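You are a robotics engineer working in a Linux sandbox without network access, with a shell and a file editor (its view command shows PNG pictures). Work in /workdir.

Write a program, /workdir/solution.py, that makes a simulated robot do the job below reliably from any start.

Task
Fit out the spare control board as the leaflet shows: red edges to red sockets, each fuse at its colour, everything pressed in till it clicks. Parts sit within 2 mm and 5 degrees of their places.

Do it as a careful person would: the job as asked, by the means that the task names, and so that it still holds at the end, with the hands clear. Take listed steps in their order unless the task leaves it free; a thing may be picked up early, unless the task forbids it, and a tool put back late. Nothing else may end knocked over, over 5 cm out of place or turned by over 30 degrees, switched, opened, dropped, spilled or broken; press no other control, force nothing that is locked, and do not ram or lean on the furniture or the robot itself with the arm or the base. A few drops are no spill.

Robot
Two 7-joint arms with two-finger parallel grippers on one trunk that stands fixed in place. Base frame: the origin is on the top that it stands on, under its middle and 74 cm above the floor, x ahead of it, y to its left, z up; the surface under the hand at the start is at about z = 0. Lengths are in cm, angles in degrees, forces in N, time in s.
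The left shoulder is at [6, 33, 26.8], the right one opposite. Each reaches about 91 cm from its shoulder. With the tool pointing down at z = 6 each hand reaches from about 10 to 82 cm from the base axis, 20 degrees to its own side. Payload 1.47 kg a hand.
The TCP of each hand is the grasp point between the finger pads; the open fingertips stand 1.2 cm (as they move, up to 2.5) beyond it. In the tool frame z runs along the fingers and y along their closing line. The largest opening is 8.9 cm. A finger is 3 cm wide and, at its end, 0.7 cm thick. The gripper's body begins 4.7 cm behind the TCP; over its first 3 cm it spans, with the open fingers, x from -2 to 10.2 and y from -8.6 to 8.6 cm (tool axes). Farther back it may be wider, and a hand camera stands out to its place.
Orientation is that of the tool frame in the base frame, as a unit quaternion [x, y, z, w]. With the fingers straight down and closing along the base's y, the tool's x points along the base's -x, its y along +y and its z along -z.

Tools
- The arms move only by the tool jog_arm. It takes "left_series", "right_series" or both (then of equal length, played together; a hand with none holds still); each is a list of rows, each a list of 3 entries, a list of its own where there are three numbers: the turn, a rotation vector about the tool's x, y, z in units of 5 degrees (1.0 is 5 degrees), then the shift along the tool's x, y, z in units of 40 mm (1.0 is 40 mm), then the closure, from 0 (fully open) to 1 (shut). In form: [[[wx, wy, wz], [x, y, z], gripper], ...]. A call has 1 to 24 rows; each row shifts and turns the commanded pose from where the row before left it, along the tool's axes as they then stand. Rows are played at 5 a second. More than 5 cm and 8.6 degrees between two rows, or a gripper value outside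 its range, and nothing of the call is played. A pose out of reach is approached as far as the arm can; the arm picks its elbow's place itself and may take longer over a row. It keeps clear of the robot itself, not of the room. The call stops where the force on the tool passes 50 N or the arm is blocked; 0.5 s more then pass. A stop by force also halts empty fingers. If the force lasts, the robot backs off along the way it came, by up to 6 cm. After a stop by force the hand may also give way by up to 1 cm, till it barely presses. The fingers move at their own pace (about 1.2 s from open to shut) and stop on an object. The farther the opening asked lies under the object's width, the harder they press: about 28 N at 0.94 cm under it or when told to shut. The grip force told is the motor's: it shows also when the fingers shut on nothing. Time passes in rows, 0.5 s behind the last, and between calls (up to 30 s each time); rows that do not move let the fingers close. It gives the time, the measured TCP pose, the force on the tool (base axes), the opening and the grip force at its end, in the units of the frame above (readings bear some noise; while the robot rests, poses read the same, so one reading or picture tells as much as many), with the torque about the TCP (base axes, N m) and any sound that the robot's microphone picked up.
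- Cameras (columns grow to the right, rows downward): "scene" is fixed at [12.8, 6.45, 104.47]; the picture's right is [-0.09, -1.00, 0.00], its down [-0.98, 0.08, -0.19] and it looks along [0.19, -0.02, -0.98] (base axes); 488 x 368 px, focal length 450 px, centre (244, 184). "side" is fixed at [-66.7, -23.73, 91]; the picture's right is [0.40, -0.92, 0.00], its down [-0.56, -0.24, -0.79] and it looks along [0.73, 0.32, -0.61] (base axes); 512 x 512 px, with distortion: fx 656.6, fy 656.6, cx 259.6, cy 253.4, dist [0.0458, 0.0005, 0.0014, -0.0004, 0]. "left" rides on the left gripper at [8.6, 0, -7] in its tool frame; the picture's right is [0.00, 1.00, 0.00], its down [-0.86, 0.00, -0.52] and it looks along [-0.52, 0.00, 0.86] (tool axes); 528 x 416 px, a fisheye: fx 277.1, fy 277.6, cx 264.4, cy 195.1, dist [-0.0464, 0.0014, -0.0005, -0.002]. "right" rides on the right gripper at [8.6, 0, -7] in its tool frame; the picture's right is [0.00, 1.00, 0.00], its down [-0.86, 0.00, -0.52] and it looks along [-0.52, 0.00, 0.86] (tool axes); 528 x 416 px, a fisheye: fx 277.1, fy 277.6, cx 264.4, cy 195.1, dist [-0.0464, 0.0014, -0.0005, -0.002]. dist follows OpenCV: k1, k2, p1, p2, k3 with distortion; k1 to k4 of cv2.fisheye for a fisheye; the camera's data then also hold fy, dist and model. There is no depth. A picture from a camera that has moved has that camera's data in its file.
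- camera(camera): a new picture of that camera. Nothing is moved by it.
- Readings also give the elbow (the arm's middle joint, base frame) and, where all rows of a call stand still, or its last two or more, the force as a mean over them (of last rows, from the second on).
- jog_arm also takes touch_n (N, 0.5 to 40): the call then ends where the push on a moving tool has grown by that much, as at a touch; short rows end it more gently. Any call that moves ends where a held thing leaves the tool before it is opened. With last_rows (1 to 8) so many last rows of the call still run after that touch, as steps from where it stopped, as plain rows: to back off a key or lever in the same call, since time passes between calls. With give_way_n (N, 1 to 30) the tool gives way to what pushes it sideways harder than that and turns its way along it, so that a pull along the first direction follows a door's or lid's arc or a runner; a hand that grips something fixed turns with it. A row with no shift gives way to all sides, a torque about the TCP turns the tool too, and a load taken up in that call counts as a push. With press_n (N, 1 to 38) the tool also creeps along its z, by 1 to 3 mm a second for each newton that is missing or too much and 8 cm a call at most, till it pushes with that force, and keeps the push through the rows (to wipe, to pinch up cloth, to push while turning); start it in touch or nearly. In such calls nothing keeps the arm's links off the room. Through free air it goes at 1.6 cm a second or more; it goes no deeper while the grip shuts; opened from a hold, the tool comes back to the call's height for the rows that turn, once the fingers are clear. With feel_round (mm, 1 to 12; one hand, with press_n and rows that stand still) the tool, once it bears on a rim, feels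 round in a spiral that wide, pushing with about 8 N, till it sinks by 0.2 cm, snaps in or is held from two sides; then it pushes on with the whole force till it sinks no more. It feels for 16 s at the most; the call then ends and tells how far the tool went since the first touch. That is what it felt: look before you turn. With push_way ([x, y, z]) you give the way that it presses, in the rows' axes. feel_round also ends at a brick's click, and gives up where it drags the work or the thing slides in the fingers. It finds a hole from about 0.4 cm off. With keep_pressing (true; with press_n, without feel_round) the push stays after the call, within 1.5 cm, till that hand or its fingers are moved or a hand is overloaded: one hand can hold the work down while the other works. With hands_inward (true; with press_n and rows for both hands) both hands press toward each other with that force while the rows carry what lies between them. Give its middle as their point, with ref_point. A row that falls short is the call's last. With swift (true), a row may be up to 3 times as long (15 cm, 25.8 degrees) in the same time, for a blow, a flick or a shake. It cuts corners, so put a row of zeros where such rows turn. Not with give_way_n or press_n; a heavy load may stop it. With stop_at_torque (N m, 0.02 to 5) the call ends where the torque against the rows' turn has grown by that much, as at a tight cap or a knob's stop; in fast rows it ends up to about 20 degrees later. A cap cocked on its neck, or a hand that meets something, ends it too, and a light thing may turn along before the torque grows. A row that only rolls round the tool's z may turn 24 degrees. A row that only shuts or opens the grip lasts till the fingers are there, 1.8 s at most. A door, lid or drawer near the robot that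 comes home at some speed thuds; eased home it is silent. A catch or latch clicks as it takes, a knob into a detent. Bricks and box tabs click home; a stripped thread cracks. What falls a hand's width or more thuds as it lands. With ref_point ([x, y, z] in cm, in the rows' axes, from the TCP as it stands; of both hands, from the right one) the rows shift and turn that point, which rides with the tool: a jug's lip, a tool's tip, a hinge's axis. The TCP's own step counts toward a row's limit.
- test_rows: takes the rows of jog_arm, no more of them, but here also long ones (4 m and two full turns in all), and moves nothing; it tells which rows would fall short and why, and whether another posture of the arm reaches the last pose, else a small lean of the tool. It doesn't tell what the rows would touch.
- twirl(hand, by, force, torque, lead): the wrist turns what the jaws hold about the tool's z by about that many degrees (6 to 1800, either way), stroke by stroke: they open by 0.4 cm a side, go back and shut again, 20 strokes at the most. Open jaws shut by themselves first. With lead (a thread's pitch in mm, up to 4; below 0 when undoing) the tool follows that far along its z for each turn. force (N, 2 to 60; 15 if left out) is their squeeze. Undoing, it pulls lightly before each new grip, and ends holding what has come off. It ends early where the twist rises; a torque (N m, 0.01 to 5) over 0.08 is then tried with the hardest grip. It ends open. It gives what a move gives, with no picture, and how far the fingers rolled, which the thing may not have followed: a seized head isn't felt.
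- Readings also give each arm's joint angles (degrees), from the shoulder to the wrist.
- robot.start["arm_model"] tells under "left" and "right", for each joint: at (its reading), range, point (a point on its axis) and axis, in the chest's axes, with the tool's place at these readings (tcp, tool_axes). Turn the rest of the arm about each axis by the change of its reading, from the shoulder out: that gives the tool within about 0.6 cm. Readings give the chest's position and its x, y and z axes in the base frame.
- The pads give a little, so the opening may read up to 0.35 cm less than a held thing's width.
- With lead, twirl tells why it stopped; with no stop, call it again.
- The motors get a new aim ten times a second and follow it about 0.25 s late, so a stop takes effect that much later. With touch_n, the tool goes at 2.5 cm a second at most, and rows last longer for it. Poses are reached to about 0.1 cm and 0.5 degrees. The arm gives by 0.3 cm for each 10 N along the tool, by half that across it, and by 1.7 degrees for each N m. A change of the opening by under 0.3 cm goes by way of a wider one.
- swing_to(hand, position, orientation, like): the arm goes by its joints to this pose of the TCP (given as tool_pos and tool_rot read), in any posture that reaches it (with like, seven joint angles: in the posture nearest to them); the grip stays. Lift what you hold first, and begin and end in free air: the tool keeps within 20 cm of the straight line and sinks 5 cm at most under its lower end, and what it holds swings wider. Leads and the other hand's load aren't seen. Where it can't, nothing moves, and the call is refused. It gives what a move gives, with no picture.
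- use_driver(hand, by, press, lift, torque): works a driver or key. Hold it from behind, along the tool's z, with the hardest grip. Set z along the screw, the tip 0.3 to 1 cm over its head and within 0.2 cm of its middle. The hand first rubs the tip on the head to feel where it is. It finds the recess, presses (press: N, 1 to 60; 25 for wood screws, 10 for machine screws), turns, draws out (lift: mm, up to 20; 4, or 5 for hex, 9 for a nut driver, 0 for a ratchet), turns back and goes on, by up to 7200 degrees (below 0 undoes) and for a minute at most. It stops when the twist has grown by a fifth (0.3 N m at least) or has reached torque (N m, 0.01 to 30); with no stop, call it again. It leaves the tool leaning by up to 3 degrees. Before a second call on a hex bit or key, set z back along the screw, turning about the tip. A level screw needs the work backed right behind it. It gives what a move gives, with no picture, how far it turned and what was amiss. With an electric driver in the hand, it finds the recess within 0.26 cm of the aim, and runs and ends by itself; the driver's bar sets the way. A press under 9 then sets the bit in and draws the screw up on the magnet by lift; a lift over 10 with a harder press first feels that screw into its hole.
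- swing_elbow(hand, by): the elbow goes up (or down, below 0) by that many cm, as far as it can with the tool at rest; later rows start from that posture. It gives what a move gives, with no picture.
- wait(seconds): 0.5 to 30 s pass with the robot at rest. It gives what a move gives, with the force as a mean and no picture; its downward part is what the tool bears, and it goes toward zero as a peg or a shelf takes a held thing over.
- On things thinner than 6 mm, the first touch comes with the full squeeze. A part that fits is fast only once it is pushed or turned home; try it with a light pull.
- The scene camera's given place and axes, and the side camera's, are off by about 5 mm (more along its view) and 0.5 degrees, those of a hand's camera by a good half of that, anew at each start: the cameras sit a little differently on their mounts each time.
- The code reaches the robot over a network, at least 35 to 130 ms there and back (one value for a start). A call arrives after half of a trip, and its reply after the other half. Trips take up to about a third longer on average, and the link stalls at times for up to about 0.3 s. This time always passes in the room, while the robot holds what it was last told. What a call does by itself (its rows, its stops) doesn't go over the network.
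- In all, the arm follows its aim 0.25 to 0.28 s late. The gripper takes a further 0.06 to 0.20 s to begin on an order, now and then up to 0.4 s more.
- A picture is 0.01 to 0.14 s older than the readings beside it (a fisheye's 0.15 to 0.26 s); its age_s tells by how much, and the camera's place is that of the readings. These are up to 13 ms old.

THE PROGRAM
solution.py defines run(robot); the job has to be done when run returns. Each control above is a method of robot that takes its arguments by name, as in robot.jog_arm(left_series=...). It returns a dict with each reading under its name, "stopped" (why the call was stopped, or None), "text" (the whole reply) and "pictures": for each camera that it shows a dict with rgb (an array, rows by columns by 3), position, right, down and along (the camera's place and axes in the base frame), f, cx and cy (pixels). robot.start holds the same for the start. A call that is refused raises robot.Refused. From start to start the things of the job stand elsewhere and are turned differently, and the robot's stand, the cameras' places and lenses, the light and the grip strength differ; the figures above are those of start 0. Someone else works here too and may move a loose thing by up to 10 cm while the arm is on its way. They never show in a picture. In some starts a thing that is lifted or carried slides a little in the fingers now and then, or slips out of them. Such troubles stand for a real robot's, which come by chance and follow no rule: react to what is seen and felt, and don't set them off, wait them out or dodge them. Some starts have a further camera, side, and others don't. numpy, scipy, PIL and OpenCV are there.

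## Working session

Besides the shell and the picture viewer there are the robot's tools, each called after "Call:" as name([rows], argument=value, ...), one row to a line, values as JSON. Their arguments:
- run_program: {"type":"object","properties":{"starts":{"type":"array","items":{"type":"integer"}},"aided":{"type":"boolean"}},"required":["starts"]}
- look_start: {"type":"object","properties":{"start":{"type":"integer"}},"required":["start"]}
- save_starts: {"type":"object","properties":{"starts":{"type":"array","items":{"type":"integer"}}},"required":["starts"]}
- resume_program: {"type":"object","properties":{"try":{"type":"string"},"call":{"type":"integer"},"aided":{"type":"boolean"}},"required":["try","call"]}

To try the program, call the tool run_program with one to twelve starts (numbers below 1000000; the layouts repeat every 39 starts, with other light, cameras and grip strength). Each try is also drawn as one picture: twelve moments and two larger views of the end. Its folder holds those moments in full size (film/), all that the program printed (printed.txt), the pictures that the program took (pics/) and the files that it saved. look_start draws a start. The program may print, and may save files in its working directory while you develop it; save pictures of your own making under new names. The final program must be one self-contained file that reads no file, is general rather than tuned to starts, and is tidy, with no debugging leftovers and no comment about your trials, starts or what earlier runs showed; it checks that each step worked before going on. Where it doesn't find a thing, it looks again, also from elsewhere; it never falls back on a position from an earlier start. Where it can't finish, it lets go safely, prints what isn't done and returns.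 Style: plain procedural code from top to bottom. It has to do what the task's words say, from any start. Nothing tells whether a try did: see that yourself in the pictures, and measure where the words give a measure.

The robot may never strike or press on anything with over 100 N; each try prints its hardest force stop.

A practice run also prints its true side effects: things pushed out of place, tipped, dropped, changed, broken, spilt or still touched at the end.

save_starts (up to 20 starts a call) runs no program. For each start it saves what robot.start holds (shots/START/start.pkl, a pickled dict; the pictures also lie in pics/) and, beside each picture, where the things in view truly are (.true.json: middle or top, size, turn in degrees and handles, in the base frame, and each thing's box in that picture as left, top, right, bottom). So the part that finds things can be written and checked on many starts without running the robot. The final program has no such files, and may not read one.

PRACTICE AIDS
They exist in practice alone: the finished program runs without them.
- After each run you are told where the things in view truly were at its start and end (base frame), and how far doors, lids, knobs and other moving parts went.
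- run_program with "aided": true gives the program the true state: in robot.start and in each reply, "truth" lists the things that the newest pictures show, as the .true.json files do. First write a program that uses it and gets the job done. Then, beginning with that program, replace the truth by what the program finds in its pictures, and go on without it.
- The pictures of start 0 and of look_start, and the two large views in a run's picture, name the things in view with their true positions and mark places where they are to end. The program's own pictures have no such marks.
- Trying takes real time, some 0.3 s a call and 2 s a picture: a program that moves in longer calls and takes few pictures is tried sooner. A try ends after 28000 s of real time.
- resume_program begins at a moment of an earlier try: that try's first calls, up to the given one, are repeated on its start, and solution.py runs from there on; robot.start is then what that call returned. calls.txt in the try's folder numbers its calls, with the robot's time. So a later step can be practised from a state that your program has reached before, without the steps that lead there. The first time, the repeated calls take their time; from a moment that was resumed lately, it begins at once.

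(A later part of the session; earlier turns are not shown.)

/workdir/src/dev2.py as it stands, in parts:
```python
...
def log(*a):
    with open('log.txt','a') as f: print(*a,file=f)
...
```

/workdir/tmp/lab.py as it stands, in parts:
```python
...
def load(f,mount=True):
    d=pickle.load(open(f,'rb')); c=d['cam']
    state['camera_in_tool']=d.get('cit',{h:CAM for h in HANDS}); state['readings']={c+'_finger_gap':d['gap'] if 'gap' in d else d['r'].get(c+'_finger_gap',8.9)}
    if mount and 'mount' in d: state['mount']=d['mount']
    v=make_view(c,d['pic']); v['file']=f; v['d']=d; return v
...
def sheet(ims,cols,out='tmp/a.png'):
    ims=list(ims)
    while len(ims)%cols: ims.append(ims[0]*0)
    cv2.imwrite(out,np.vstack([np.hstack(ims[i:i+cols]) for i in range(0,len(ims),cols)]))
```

```bash
cd /workdir && cat src/ex.py src/e7.py src/e8.py tmp/lab.py && ls runs runs/010_start5 && cat runs/010_start5/log.txt | head -30
```

```text
ALL=[(ROUGH,4),(MEDIUM,4),(FINE,5)]
def hand_eye(h,yaws=(270,180,90)):
    state['tag']='board'
    for a in yaws:
        if travel(h,view_pose(apply(state['board'],[0,0,1.5]),heading(state['board'])+a,0,(5,0,7))): sight_board(look(h),ALL); calibrate()
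    log('mount',deg(difference(state['mount'][h],np.eye(4))),'board',state['board'][:3,3],heading(state['board']))
def seen_goal(h,v,G):
    """goal in reading coordinates for a goal G given in the view's coordinates"""
    return tool_pose(h)@inverse(v['tool'])@G
def pick(h,m,T,g,width,opening=1.2,tag='pick'):
    """g: tool pose in the part's frame"""
    state['tag']=tag; G=T@g; V=[]
    up=frame(None,[0,0,-3.5])
    for P in (shifted(frame(turn('z',60)@G[:3,:3],G[:3,3]),[0,0,4]),shifted(G,[0,0,3])):
        if not V: assert travel(h,P); set_gap(h,width+opening+1)
        else: jog(h,P)
        V.append(look(h))
    T1,res,H=fit(m,T,V,ALL,(T,firmness_of([.3,.3,.1],3))); log('part',deg(difference(T1,T)),[(int(r['cost']),int(r['plain'])) for r in res])
    G=T1@g; goal=seen_goal(h,V[-1],G)
    state['closure'][h]=1-(width+opening)/8.9
    jog(h,shifted(goal,[0,0,1])); jog(h,goal,step=.3,touch_n=6,rest=1)
    v=look(h); T2,res,H=fit(m,T1,[v],[(FINE,4)],(T1,firmness_of(.03,.5)*30)); log('near',deg(difference(T2,T1)),'tool err',deg(difference(v['tool'],G)))
    log('gap',set_gap(h,0))
    held=inverse(v['tool'])@T2; held[1,3]=held[1,3]-(held@inverse(g)@np.eye(4))[1,3]*0
    v=look(h); T3,res,H=fit(m,T2,[v],ALL[1:],(T2,firmness_of([.1,.1,.02],2)*30)); held=inverse(v['tool'])@T3; log('held',deg(difference(held,inverse(g))))
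    jog(h,shifted(state['aim'][h],[0,0,5]))
    return held
def measure(h,m,held,firm=(.03,1)):
    v=look(h); T=v['tool']@held
    T1,res,H=fit(m,T,[v],[(MEDIUM,2),(FINE,4)],(T,firmness_of(*firm)*30))
    B,rb,_=fit(MODELS['board'],state['board'],[v],[(MEDIUM,2),(FINE,3)],(state['board'],firmness_of([.06,.06,.04],.1)*50),[(m,T1)])
    return v,T1,B
def run(robot):
    dev_init(robot,(34.33,16.53,-135.1)); h='left'; p=P0['board']
    travel('right',frame(POINT_DOWN,[22,-28,30]))
    hand_eye(h)
    m=MODELS['driver']; T=frame(turn('z',-125),[39.4,32.9,0])
    g=frame(turn('z',180)@POINT_DOWN,[.6,0,1.15+2.51])
    held=pick(h,m,T,g,1.4)
    slot=frame(None,[p['dx']-2*p['dp'],p['dy'],p['zs']])
    assert travel(h,shifted(state['board']@slot@inverse(held),[0,0,3]))
    jog(h,shifted(state['board']@slot@inverse(held),[0,0,.6]))
    state['tag']='hover'; v,T1,B=measure(h,m,held); log('inhand change',deg(difference(inverse(v['tool'])@T1,held)),'board',deg(difference(B,state['board'])))
    base=seen_goal(h,v,B@slot@inverse(T1)@v['tool'])
    for d in [(0,0),(.06,0),(.12,0),(.18,0),(.25,0),(-.06,0),(-.12,0),(-.18,0),(-.25,0),(0,.06),(0,.12),(0,.18),(0,.25),(0,-.06),(0,-.12),(0,-.18),(0,-.25)]:
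        G=shifted(base,B[:3,:3]@np.r_[d,0])
        jog(h,shifted(G,[0,0,.6]),shifted(G,[0,0,.15]),step=.3,rest=2); a=difference(tool_pose(h),base)
        r=jog(h,shifted(G,[0,0,-.42]),step=.1,touch_n=5,rest=1); b=difference(tool_pose(h),base)
        state['tag']='try'; v,T1,B2=measure(h,m,held,(.1,2))
        print(d,'hover',B[:3,:3].T@a[:3],'end',B[:3,:3].T@b[:3],'seen',deg(difference(inverse(B2@slot)@T1,np.eye(4))),bool(r['stopped']),r[h+'_wrist_force'],file=open('try.txt','a'))
        jog(h,shifted(G,[0,0,.6]))
    jog(h,shifted(base,[0,0,.6]),shifted(base,[0,0,.15]),step=.3,rest=2)
    for z in np.arange(0,-1.6,-.1):
        r=jog(h,shifted(base,[0,0,z]),rest=2); print('z',round(z,2),difference(tool_pose(h),base)[:3],r[h+'_wrist_force'],{k:v for k,v in r.items() if 'sound' in k or 'hear' in k},file=open('try.txt','a'))
        if r[h+'_wrist_force'][2]>30: break
    log(r['text']); log(list(r))
    state['tag']='seated'; v,T1,B2=measure(h,m,held,(.1,2)); log('seated',deg(difference(inverse(B2@slot)@T1,np.eye(4))))
    state['aim'][h]=tool_pose(h); set_gap(h,2.6); jog(h,shifted(tool_pose(h),[0,0,3])); look(h)
def looking_poses(target, local, tilts, count=12):
    poses=[]
    for tilt in tilts:
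        for azimuth in np.arange(count)*360/count:
            rot=turn('z',azimuth)@POINT_DOWN@turn('y',-tilt); poses.append(frame(rot,target-rot@local))
    return poses
def go_look(h,poses,penalty):
    found=find_postures(h,poses,travel_balls(h),joints_of(other_hand(h)),1.5,8); opts=[]
    for T,(q,c),pen in zip(poses,found,penalty):
        for qi,ci in zip(q[:3],c): opts.append((ci+pen+np.abs((qi-joints_of(h))*[1,1,1,1,.7,.7,.4]).max()/40,T,qi))
    opts.sort(key=lambda o:o[0])
    for c,T,q in opts[:5]:
        if travel(h,T,q[None]): return look(h)
def park(h):
    s=1 if h=='left' else -1
    ok=travel(h,frame(turn('z',s*140)@POINT_DOWN,[-18,s*53,34])); log('park',h,ok)
def run(robot):
    th=robot.start['truth']; th=th['things'] if isinstance(th,dict) else th
    dev_init(robot,(30,15,-90))
    seen=list(th)
    state['tag']='pivot'
    for h in HANDS:
        T=tool_pose(h); jog(h,T@frame(None,[0,0,-17])@frame(turn('y',35))@frame(None,[0,0,17])); look(h)
    L=[t for t in th if t['name']=='leaflet'][0]; yaw=-90 if L['yaw']>-112 else -135
    c=np.array(L['centre'])-30.9*turn('z',yaw)[:,1]; rd=state['readings']; keep={k:state[k] for k in('n','camera_in_tool')}
    dev_init(robot,(c[0],c[1],yaw)); state.update(keep); state['readings']=rd; state['aim']={h:tool_pose(h) for h in HANDS}
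    B=state['board']; todo=[t for t in th if t['name'] not in('leaflet','driver holder','module holder')]
    for h in('left','right'):
        park(other_hand(h)); state['tag']='survey'
        for X,Y in([(-27,-12),(-27,10),(0,10)] if h=='left' else [(0,-12),(27,-12),(27,10)]):
            tilts=(-31,-15,0); poses=looking_poses(apply(B,[X,Y,0]),np.array([8.6,0,-7])+30*np.array([-.515,0,.857]),tilts)
            if go_look(h,poses,np.repeat([0,1,2.5],12)) is None: print('no survey',X,Y)
        for t in todo[:]:
            p=np.array(t['centre'],float)
            if (h=='left' and p[1]<5) or np.hypot(*(p[:2]-B[:2,3]))>55: continue
            state['tag']=t['name'].split()[0]; state['extra']=t
            tilts=(0,-20,20,-35); poses=looking_poses(p,np.array([1.5,0,5.5+3*(t['name'][0]=='f')]),tilts); pen=np.repeat([0,1,1,2],12)
            v=go_look(h,poses,pen)
            if v is None: print('no view',h,t['name'],p); continue
            a=unit(v['camera'][:3,3]-p); ang=np.array([np.degrees(np.arccos(min(1,a@unit(apply(T,[8.6,0,-7])-p)))) for T in poses])
            if go_look(h,poses,pen+np.maximum(0,42-ang)/4) is None: print('no second view')
            todo.remove(t)
import os; os.environ['OMP_NUM_THREADS']=os.environ['OPENBLAS_NUM_THREADS']='1'
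import sys,glob,pickle,time,json
for f in 'head geom arm models vision views'.split(): exec(open(f'/workdir/src/{f}.py').read())
cv2.setNumThreads(1)
np.set_printoptions(precision=3,suppress=True,linewidth=200)
state['mount']={}
def trace(*a): pass
def load(f,mount=True):
    d=pickle.load(open(f,'rb')); c=d['cam']
    state['camera_in_tool']=d.get('cit',{h:CAM for h in HANDS}); state['readings']={c+'_finger_gap':d['gap'] if 'gap' in d else d['r'].get(c+'_finger_gap',8.9)}
    if mount and 'mount' in d: state['mount']=d['mount']
    v=make_view(c,d['pic']); v['file']=f; v['d']=d; return v
_u,_,_vt=np.linalg.svd(np.array([[0,1,0],[-0.857,0,-0.5153],[-0.5153,0,0.857]]).T)
CAM=frame(_u@_vt,[8.63,0,-7.0])
def show(model,T,patch,size=None):
    r=compare(model,T,patch,FINE,False); im=patch_layer(patch,1,2)[0]
    if r is None: return (np.zeros((size,size*3,3),np.uint8))
    syn=blur((r['cover']@r['colours']+(1-r['cover'].sum(2))[...,None]*r['behind']).astype(np.float32),.62)*r['mask']
    o=np.hstack([im,syn,.5+3*r['residual'].reshape(im.shape)])
    o=(np.clip(o,0,1)**.8*255).astype(np.uint8)[::-1,::-1,::-1]
    if size:
        k=size/max(im.shape[:2]); o=cv2.resize(o,None,fx=k,fy=k,interpolation=cv2.INTER_CUBIC)[:size,:3*size]
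        o=cv2.copyMakeBorder(o,0,size-o.shape[0],0,3*size-o.shape[1],0)
    return o
def sheet(ims,cols,out='tmp/a.png'):
    ims=list(ims)
    while len(ims)%cols: ims.append(ims[0]*0)
    cv2.imwrite(out,np.vstack([np.hstack(ims[i:i+cols]) for i in range(0,len(ims),cols)]))
runs:
003_start0
004_start0
005_start0
006_start0
007_start0
008_start0
009_start0
010_start12
010_start19
010_start36
010_start5

runs/010_start5:
calls.txt
film
film.png
log.txt
pics
printed.txt
solution.py
v000_left_pivot.pkl
v001_right_pivot.pkl
v002_left_survey.pkl
v003_left_survey.pkl
v004_left_survey.pkl
v005_left_axis.pkl
v006_left_axis.pkl
v007_left_axis.pkl
v008_left_axis.pkl
v009_left_axis.pkl
v010_left_axis.pkl
v011_left_extruder.pkl
v012_left_extruder.pkl
v013_left_blade.pkl
v014_left_blade.pkl
v015_left_fan.pkl
v016_left_fan.pkl
v017_right_survey.pkl
v018_right_survey.pkl
v019_right_survey.pkl
v020_right_axis.pkl
v021_right_axis.pkl
v022_right_blade.pkl
v023_right_blade.pkl
v024_right_blade.pkl
v025_right_blade.pkl
v026_right_host.pkl
v027_right_host.pkl
v028_right_radio.pkl
v029_right_radio.pkl
jog_arm left t 1.6 [26.06, 29.3, 35.55] q [44.4, -28.0, -29.4, 119.0, -1.3, 118.5, -158.3] dq  gap 8.89 0.1 F [0.1, 0.7, -0.1]   real 1
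jog_arm right t 4.0 [28.71, -7.49, 36.53] q [41.1, -4.2, -7.3, 100.5, 19.5, 112.2, -143.2] dq  gap 8.88 0.0 F [0.1, 0.3, 0.7]   real 6
REFUSED [  22.72  -47.91    1.86  100.25   -7.76  117.52 -136.18] it found no way there; nothing moved
swing_to right t 6.6 [34.77, -15.86, 53.98] q [5.0, -31.7, 4.7, 100.8, 26.3, 96.0, -116.8] dq [-0.18 -0.06 -0.05  0.08  0.3   0.16 -0.25] gap 8.88 0.0 F [-0.6, 0.1, 0.9]   real 2
swing_to right t 8.3 [19.09, -19.14, 55.8] q [-28.9, -35.6, 11.9, 91.7, 41.3, 143.0, -121.5] dq [ 5.67  0.75 -1.84  0.52 -0.97 -2.18  2.96] gap 8.88 0.0 F [0.1, -0.3, -0.7]   real 4
swing_to right t 9.7 [15.26, -40.21, 60.16] q [-48.4, -43.6, -12.2, 86.9, 21.5, 130.0, -140.7] dq [ 1.26 -0.05 -0.31  0.01 -0.32 -0.17  0.65] gap 8.88 0.1 F [-0.5, 0.1, -0.7]   real 5
swing_to right t 10.9 [-11.4, -46.25, 60.74] q [-70.9, -51.3, -36.1, 82.1, 2.9, 117.2, -161.7] dq [-0.49  0.2  -0.42  0.01  0.57 -0.13 -0.49] gap 8.88 0.0 F [0.0, -0.3, -0.5]   real 6
swing_to right t 12.5 [-18.03, -53.01, 33.97] q [-82.5, -45.1, -37.5, 126.1, -25.3, 92.4, -151.8] dq [ 1.11 -0.25 -0.69 -0.38 -0.29  0.54  0.63] gap 8.88 0.1 F [0.1, -0.4, -0.8]   real 7
park right True
swing_to left t 14.6 [38.65, 43.52, 19.55] q [8.1, -28.4, -41.1, 148.1, 15.7, 55.1, -98.7] dq [ 0.37  0.08 -0.34 -0.2  -0.11  0.32  0.01] gap 8.89 0.0 F [-0.1, -0.3, -0.2]   real 10
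swing_to left t 17.1 [52.85, 26.55, 19.57] q [27.7, -12.0, -21.4, 145.7, 26.1, 18.6, -47.3] dq [-1.    0.07  0.96 -0.07  1.09  0.09 -1.03] gap 8.89 0.0 F [-0.2, -0.1, 0.0]   real 14
swing_to left t 19.8 [36.97, 9.35, 19.61] q [43.3, -22.7, -16.8, 150.6, 32.8, 41.1, -86.4] dq [ 1.12 -0.37 -0.94  0.25 -0.68 -0.4   0.43] gap 8.89 0.1 F [-0.4, 0.9, 0.9]   real 18
swing_to left t 22.8 [53.5, 20.79, 6.51] q [10.6, 17.9, 3.8, 123.4, -1.7, 38.8, -14.3] dq [ 0.36  0.07 -0.47 -0.    0.38 -0.03 -0.22] gap 8.89 0.0 F [-1.0, -0.2, -0.7]   real 23
swing_to left t 27.1 [55.55, 18.7, 11.64] q [34.5, 17.4, -19.6, 115.3, 7.9, 48.6, 130.6] dq [-1.15 -0.11  1.18 -0.15 -0.31  0.19  0.32] gap 8.89 0.1 F [-0.2, -0.2, -0.4]   real 28
swing_to left t 28.0 [55.55, 18.74, 6.59] q [33.4, 22.8, -18.2, 117.1, 10.7, 41.8, 128.6] dq [-0.99 -0.08  0.93 -0.17 -0.38  0.28  0.28] gap 8.89 0.2 F [-1.0, -0.3, -0.8]   real 29
swing_to left t 30.1 [52.14, 51.08, 18.61] q [18.2, 9.5, -41.4, 115.3, 7.6, 57.7, 153.0] dq [-2.43 -0.57  2.63  0.18 -0.66 -0.17  0.38] gap 8.89 0.1 F [-0.4, 1.0, 0.1]   real 33
swing_to left t 31.2 [52.24, 51.08, 6.63] q [13.5, 22.9, -35.9, 121.3, 19.9, 41.6, 144.6] dq [-0.89 -0.23  0.92 -0.18 -0.89  0.05  0.62] gap 8.89 0.0 F [-0.7, -0.7, 0.8]   real 34
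swing_to left t 34.2 [50.71, 49.5, 11.64] q [-15.6, 9.9, -4.8, 124.6, 1.2, 45.5, 68.8] dq [ 1.2  -0.01 -1.24 -0.04  0.34  0.03 -0.28] gap 8.89 0.1 F [0.0, -0.2, -0.3]   real 38
swing_to left t 35.1 [50.73, 49.52, 6.59] q [-15.6, 15.8, -4.7, 126.5, 2.2, 37.9, 68.1] dq [ 1.4   0.13 -1.4  -0.1   0.74  0.13 -0.56] gap 8.89 0.0 F [0.6, 0.2, 0.3]   real 39
swing_to left t 38.0 [44.26, 12.36, 11.59] q [19.9, 2.8, 8.5, 133.7, -0.8, 43.4, -1.1] dq [-3.73 -0.1   3.81  0.05 -0.45 -0.06  0.34] gap 8.89 0.1 F [-0.5, -0.4, -0.1]   real 44
swing_to left t 39.0 [44.35, 12.36, 6.58] q [19.9, 9.4, 8.3, 135.6, -2.4, 35.2, 0.2] dq [-3.95  0.09  3.89 -0.11 -1.16  0.18  0.99] gap 8.89 0.0 F [-0.6, 0.9, -0.9]   real 45
swing_to left t 43.6 [47.09, 11.65, 11.62] q [5.3, 8.2, 22.4, 127.6, -4.2, 44.9, -149.6] dq [ 4.39 -0.4  -4.6   0.07  1.32 -0.02 -1.15] gap 8.89 0.1 F [0.1, -0.6, 0.6]   real 50
swing_to left t 44.5 [47.05, 11.53, 6.56] q [2.2, 15.2, 25.4, 129.3, -10.4, 37.5, -145.0] dq [-0.52  0.18  0.62 -0.09 -0.08  0.14  0.03] gap 8.89 0.1 F [0.0, -0.1, 0.1]   real 51
swing_to left t 47.1 [34.04, 34.22, 27.72] q [-26.6, -28.2, 9.6, 134.1, 17.7, 89.3, -141.2] dq [ 0.2   0.06 -0.3   0.01 -0.02 -0.04  0.12] gap 8.89 0.0 F [0.5, 0.0, -0.4]   real 55
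swing_to left t 48.7 [34.08, 34.12, 5.81] q [-22.5, -6.3, 11.1, 155.0, 22.3, 47.2, -149.2] dq [ 2.68  0.17 -2.78 -0.19 -0.35  0.18  0.23] gap 8.89 0.0 F [-0.4, 0.1, 0.2]   real 57
swing_to left t 52.4 [32.61, 30.89, 11.84] q [-3.1, -19.8, 18.4, 154.7, -9.7, 58.6, -40.4] dq [ 0.37 -0.   -0.26 -0.09 -0.09  0.27  0.12] gap 8.89 0.0 F [1.2, -0.5, 1.2]   real 62
swing_to left t 53.4 [32.66, 30.87, 6.79] q [-4.8, -10.9, 19.6, 157.2, -14.3, 48.4, -35.1] dq [-0.05  0.21  0.17 -0.22  0.02  0.35  0.02] gap 8.89 0.1 F [0.8, -0.9, 0.1]   real 63
swing_to left t 55.7 [18.54, 5.06, 28.61] q [27.5, -30.9, 39.7, 129.0, 2.0, 86.2, -59.1] dq [-0.11 -0.21  0.16 -0.02  0.05 -0.11  0.03] gap 8.89 0.1 F [0.1, -0.1, -0.7]   real 67
swing_to left t 57.2 [18.58, 5.05, 6.62] q [24.4, -4.6, 50.0, 149.7, -14.2, 48.2, -35.3] dq [ 0.89  0.13 -0.96 -0.13  0.1   0.07 -0.18] gap 8.89 0.0 F [-0.1, -1.0, -0.2]   real 68
swing_to left t 58.8 [18.58, 5.07, 6.61] q [24.4, -4.8, 50.0, 149.8, -14.1, 48.0, -35.5] dq [ 0.01 -0.16 -0.06 -0.03  0.35 -0.16 -0.5 ] gap 8.89 0.1 F [0.2, -0.6, 0.5]   real 72
```

View /workdir/start0/pics/000_scene.png

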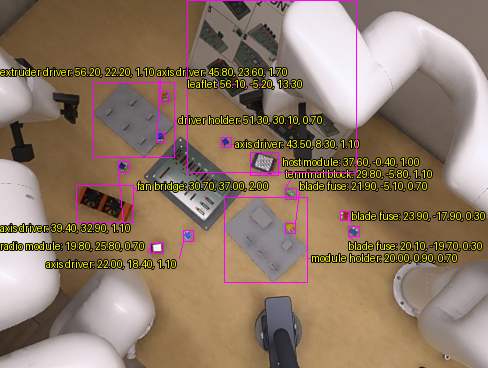

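```bash
cd /workdir && cat > tmp/m1.py <<'E'
exec(open('/workdir/tmp/lab.py').read())
ims=[]
for s in (5,12,19,36):
    fs=sorted(glob.glob(f'runs/010_start{s}/v*survey.pkl'))
    print(s,[f.split('/')[-1] for f in fs])
    for f in fs[2:5]:
        d=pickle.load(open(f,'rb')); ims.append(d['pic']['rgb'][:,:,::-1])
sheet(ims,3)
E
python tmp/m1.py; cat tmp/t.py; python - <<'E'
import pickle
t=pickle.load(open('/workdir/tmp/truth.pkl','rb'))
print(type(t)); 
k=list(t)[0] if isinstance(t,dict) else 0
print(t[k])
E
```

```text
5 ['v002_left_survey.pkl', 'v003_left_survey.pkl', 'v004_left_survey.pkl', 'v017_right_survey.pkl', 'v018_right_survey.pkl', 'v019_right_survey.pkl']
12 ['v002_left_survey.pkl', 'v003_left_survey.pkl', 'v004_left_survey.pkl', 'v021_right_survey.pkl', 'v022_right_survey.pkl']
19 ['v002_left_survey.pkl', 'v003_left_survey.pkl', 'v004_left_survey.pkl', 'v019_right_survey.pkl', 'v020_right_survey.pkl', 'v021_right_survey.pkl']
36 ['v002_left_survey.pkl', 'v003_left_survey.pkl', 'v004_left_survey.pkl', 'v019_right_survey.pkl', 'v020_right_survey.pkl', 'v021_right_survey.pkl']
import json,glob,pickle,numpy as np
T={}
for s in range(40):
    th=[]
    for f in glob.glob(f'shots/{s}/pics/*.true.json'):
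        for t in json.load(open(f))['things']:
            if not any(u['name']==t['name'] and u['centre']==t['centre'] for u in th): th.append(t)
    T[s]=th
pickle.dump(T,open('tmp/truth.pkl','wb'))
names=sorted({t['name'] for s in T for t in T[s]})
print(names)
for s in T:
    st=pickle.load(open(f'shots/{s}/start.pkl','rb'))
    print(s,len(T[s]),list(st['pictures']),'L',st['left_tool_pos'],'R',st['right_tool_pos'], ' | '.join(f"{t['name'][:6]} {t['centre'][:2]} {t['yaw']}" for t in sorted(T[s],key=lambda t:t['name']) if t['name'] in('leaflet','driver holder','module holder')))
for s in T:
    print(s,' | '.join(f"{t['name']} z{t['foot_top_z']} t{t['tilt']}" for t in T[s] if t['name'] not in('leaflet','driver holder','module holder') and (t['foot_top_z'][0]>0.05 or t['tilt'] not in (0,90) or (t['tilt']==90)!=(t['name']=='blade fuse'))))
<class 'dict'>
[{'name': 'axis driver', 'centre': [43.5, 8.3, 1.1], 'size': [1.5, 2.0, 2.2], 'yaw': -58.0, 'tilt': 0, 'foot_top_z': [0.0, 2.2], 'box': [324, 257, 332, 270]}, {'name': 'axis driver', 'centre': [45.8, 23.6, 1.7], 'size': [1.5, 2.0, 2.2], 'yaw': 96.0, 'tilt': 0, 'foot_top_z': [0.6, 2.8]}, {'name': 'axis driver', 'centre': [39.4, 32.9, 1.1], 'size': [1.5, 2.0, 2.2], 'yaw': -125.0, 'tilt': 0, 'foot_top_z': [0.0, 2.2], 'box': [214, 240, 226, 253]}, {'name': 'axis driver', 'centre': [22.0, 18.4, 1.1], 'size': [1.5, 2.0, 2.2], 'yaw': 117.0, 'tilt': 0, 'foot_top_z': [0.0, 2.2], 'box': [241, 305, 249, 318]}, {'name': 'extruder driver', 'centre': [56.2, 22.2, 1.1], 'size': [1.5, 2.0, 2.2], 'yaw': -82.0, 'tilt': 0, 'foot_top_z': [0.0, 2.2], 'box': [286, 213, 294, 224]}, {'name': 'blade fuse', 'centre': [23.9, -17.9, 0.3], 'size': [1.9, 0.5, 1.8], 'yaw': -15.0, 'tilt': 90, 'foot_top_z': [0.0, 0.5], 'box': [421, 357, 434, 368]}, {'name':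 'blade fuse', 'centre': [20.1, -19.7, 0.3], 'size': [1.9, 0.5, 1.8], 'yaw': -130.0, 'tilt': 90, 'foot_top_z': [0.0, 0.5], 'box': [425, 375, 439, 385]}, {'name': 'blade fuse', 'centre': [21.9, -5.1, 0.7], 'size': [1.9, 0.5, 1.8], 'yaw': 121.0, 'tilt': 93, 'foot_top_z': [0.0, 1.4], 'box': [352, 342, 363, 351]}, {'name': 'host module', 'centre': [37.6, -0.4, 1.0], 'size': [5.5, 4.0, 2.1], 'yaw': 65.0, 'tilt': 0, 'foot_top_z': [0.0, 2.1], 'box': [341, 279, 374, 301]}, {'name': 'radio module', 'centre': [19.8, 25.8, 0.7], 'size': [2.1, 2.8, 1.4], 'yaw': 1.0, 'tilt': 0, 'foot_top_z': [0.0, 1.4], 'box': [199, 304, 216, 316]}, {'name': 'terminal block', 'centre': [29.8, -5.8, 1.1], 'size': [2.3, 1.3, 2.3], 'yaw': -139.0, 'tilt': 0, 'foot_top_z': [0.0, 2.3], 'box': [367, 312, 379, 328]}, {'name': 'fan bridge', 'centre': [30.7, 37.0, 2.0], 'size': [11.9, 4.2, 4.0], 'yaw': -116.0, 'tilt': 0, 'foot_top_z': [0.0, 4.0], 'box': [162, 246, 209, 283]}, {'name': 'driver holder', 'centre': [51.3, 30.1, 0.7], 'size': [17.0, 11.0, 1.4], 'yaw': -135.0, 'tilt': 0, 'foot_top_z': [0.0, 1.4], 'box': [220, 203, 286, 250]}, {'name': 'leaflet', 'centre': [56.1, -5.2, 13.3], 'size': [42.0, 19.3, 26.5], 'yaw': -135.0, 'tilt': 0, 'foot_top_z': [0.0, 26.5], 'box': [324, 130, 509, 320]}, {'name': 'module holder', 'centre': [20.0, 0.9, 0.7], 'size': [17.0, 11.0, 1.4], 'yaw': -142.0, 'tilt': 0, 'foot_top_z': [0.0, 1.4], 'box': [294, 312, 368, 385]}]
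```

View /workdir/tmp/a.png

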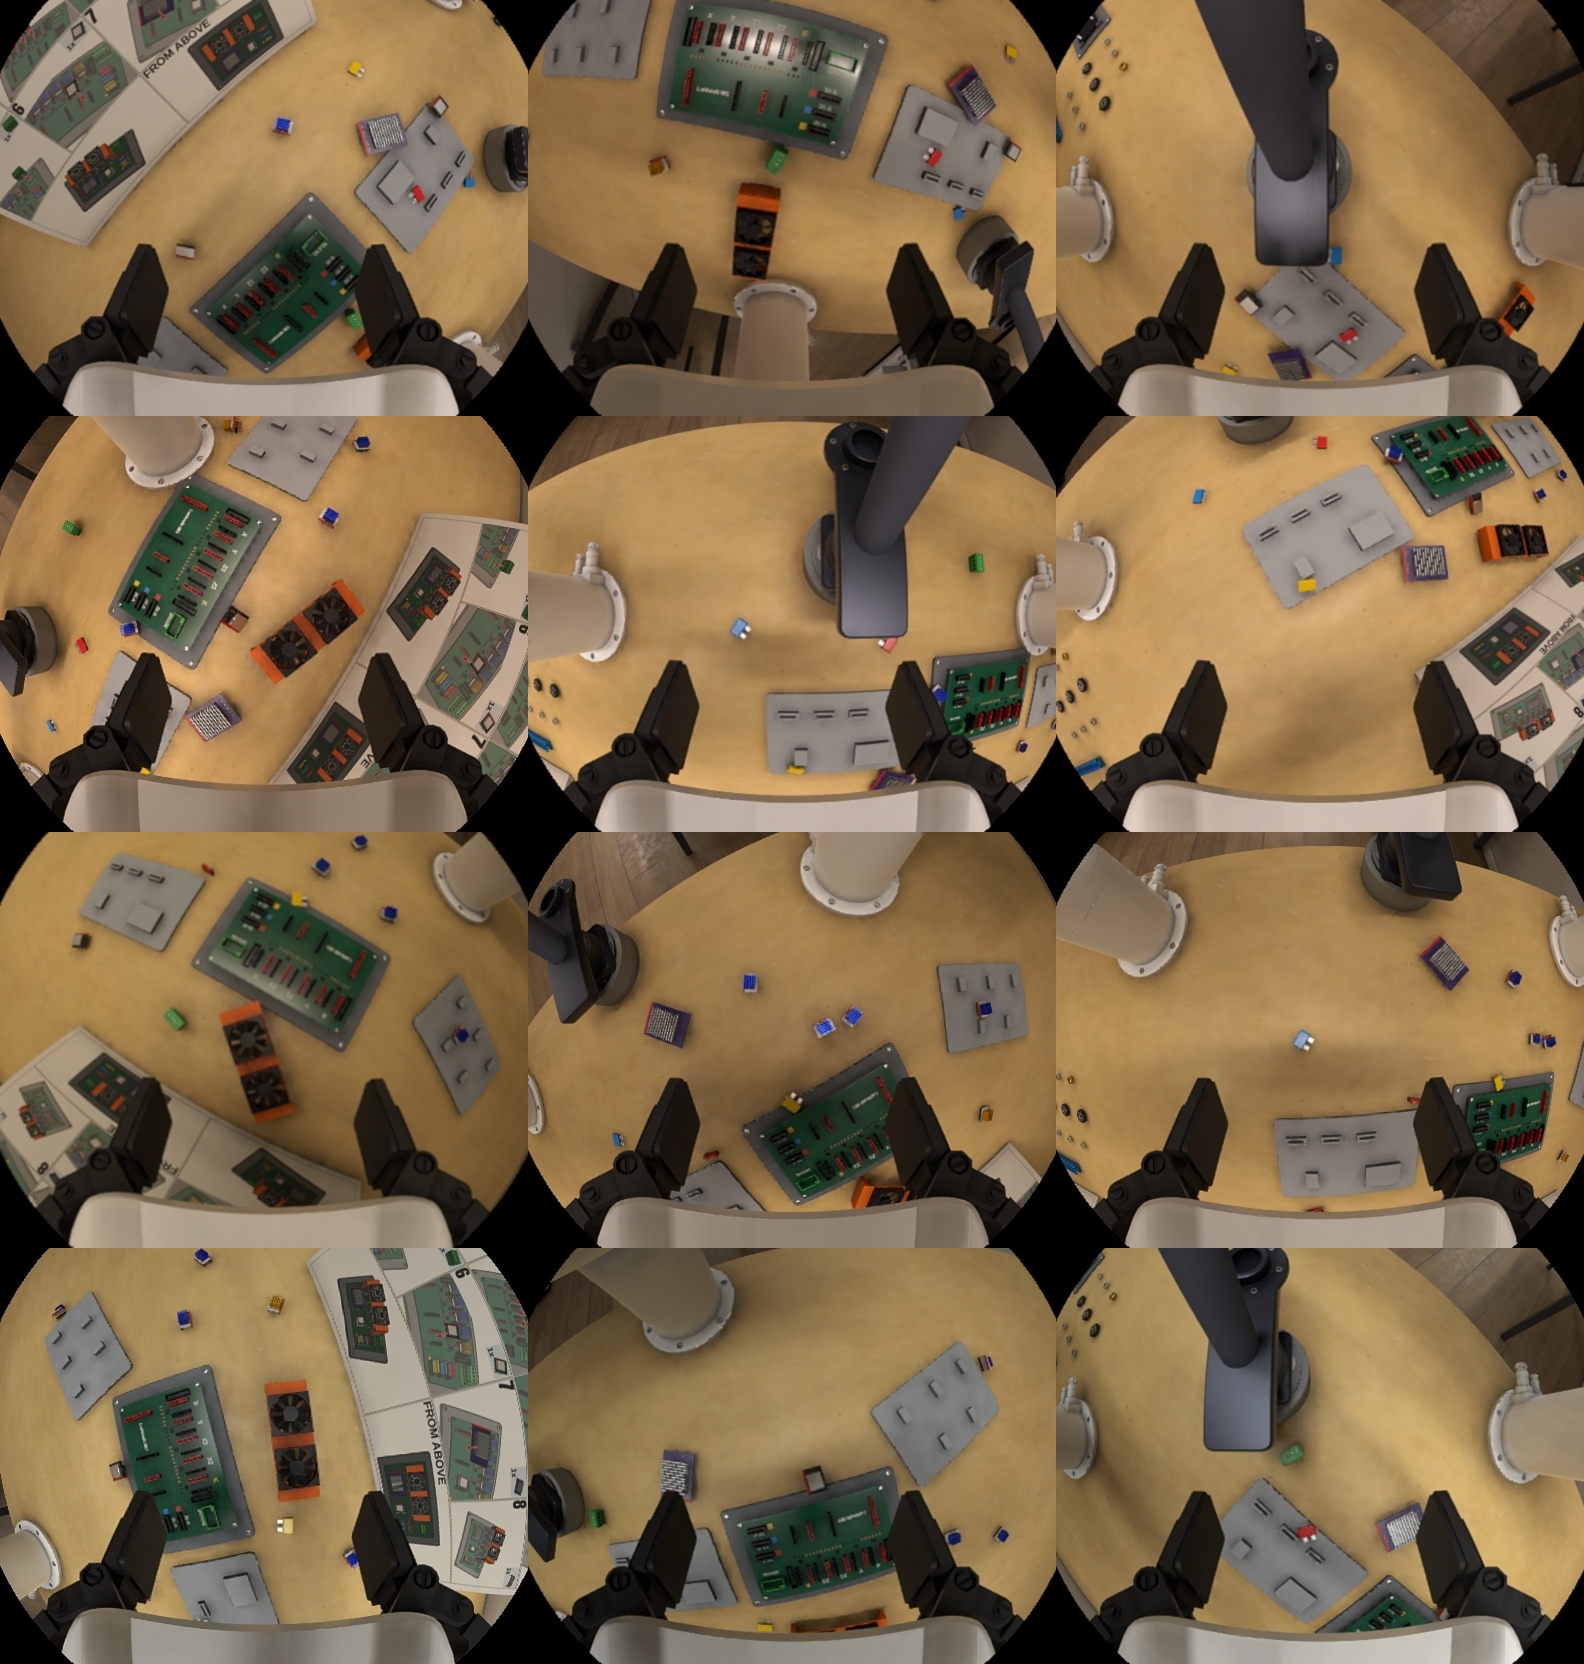

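```bash
cd /workdir
cat > tmp/c1.py <<'E'
exec(open('/workdir/tmp/lab.py').read())
ims=[]
for s in (5,12,19,36):
    st=pickle.load(open(f'shots/{s}/start.pkl','rb'))
    ims.append(cv2.resize(st['pictures']['scene']['rgb'][:,:,::-1],(528,416)))
    for f in sorted(glob.glob(f'runs/010_start{s}/v*pivot.pkl')):
        d=pickle.load(open(f,'rb')); ims.append(d['pic']['rgb'][:,:,::-1])
sheet(ims,3)
E
python tmp/c1.py
```

```text
(no output)
```

View /workdir/tmp/a.png

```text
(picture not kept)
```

```bash
cd /workdir && cat > tmp/c2.py <<'E'
exec(open('/workdir/tmp/lab.py').read())
ims=[]
for s in (5,12,19,36):
    f=sorted(glob.glob(f'runs/010_start{s}/v*pivot.pkl'))[1]
    v=load(f); rgb=v['rgb']; r,g,b=np.moveaxis(rgb+0.03,-1,0)
    warm=np.log(r/b); green=np.log(g/np.sqrt(r*b))
    cm=lambda a,lo,hi: cv2.applyColorMap((np.clip((a-lo)/(hi-lo),0,1)*255).astype(np.uint8),cv2.COLORMAP_TURBO)
    ims+=[(np.clip(rgb,0,1)*255).astype(np.uint8)[:,:,::-1],cm(warm,-.2,.8),cm(green,-.2,.4)]
sheet(ims,3)
E
python tmp/c2.py
```

```text
(no output)
```

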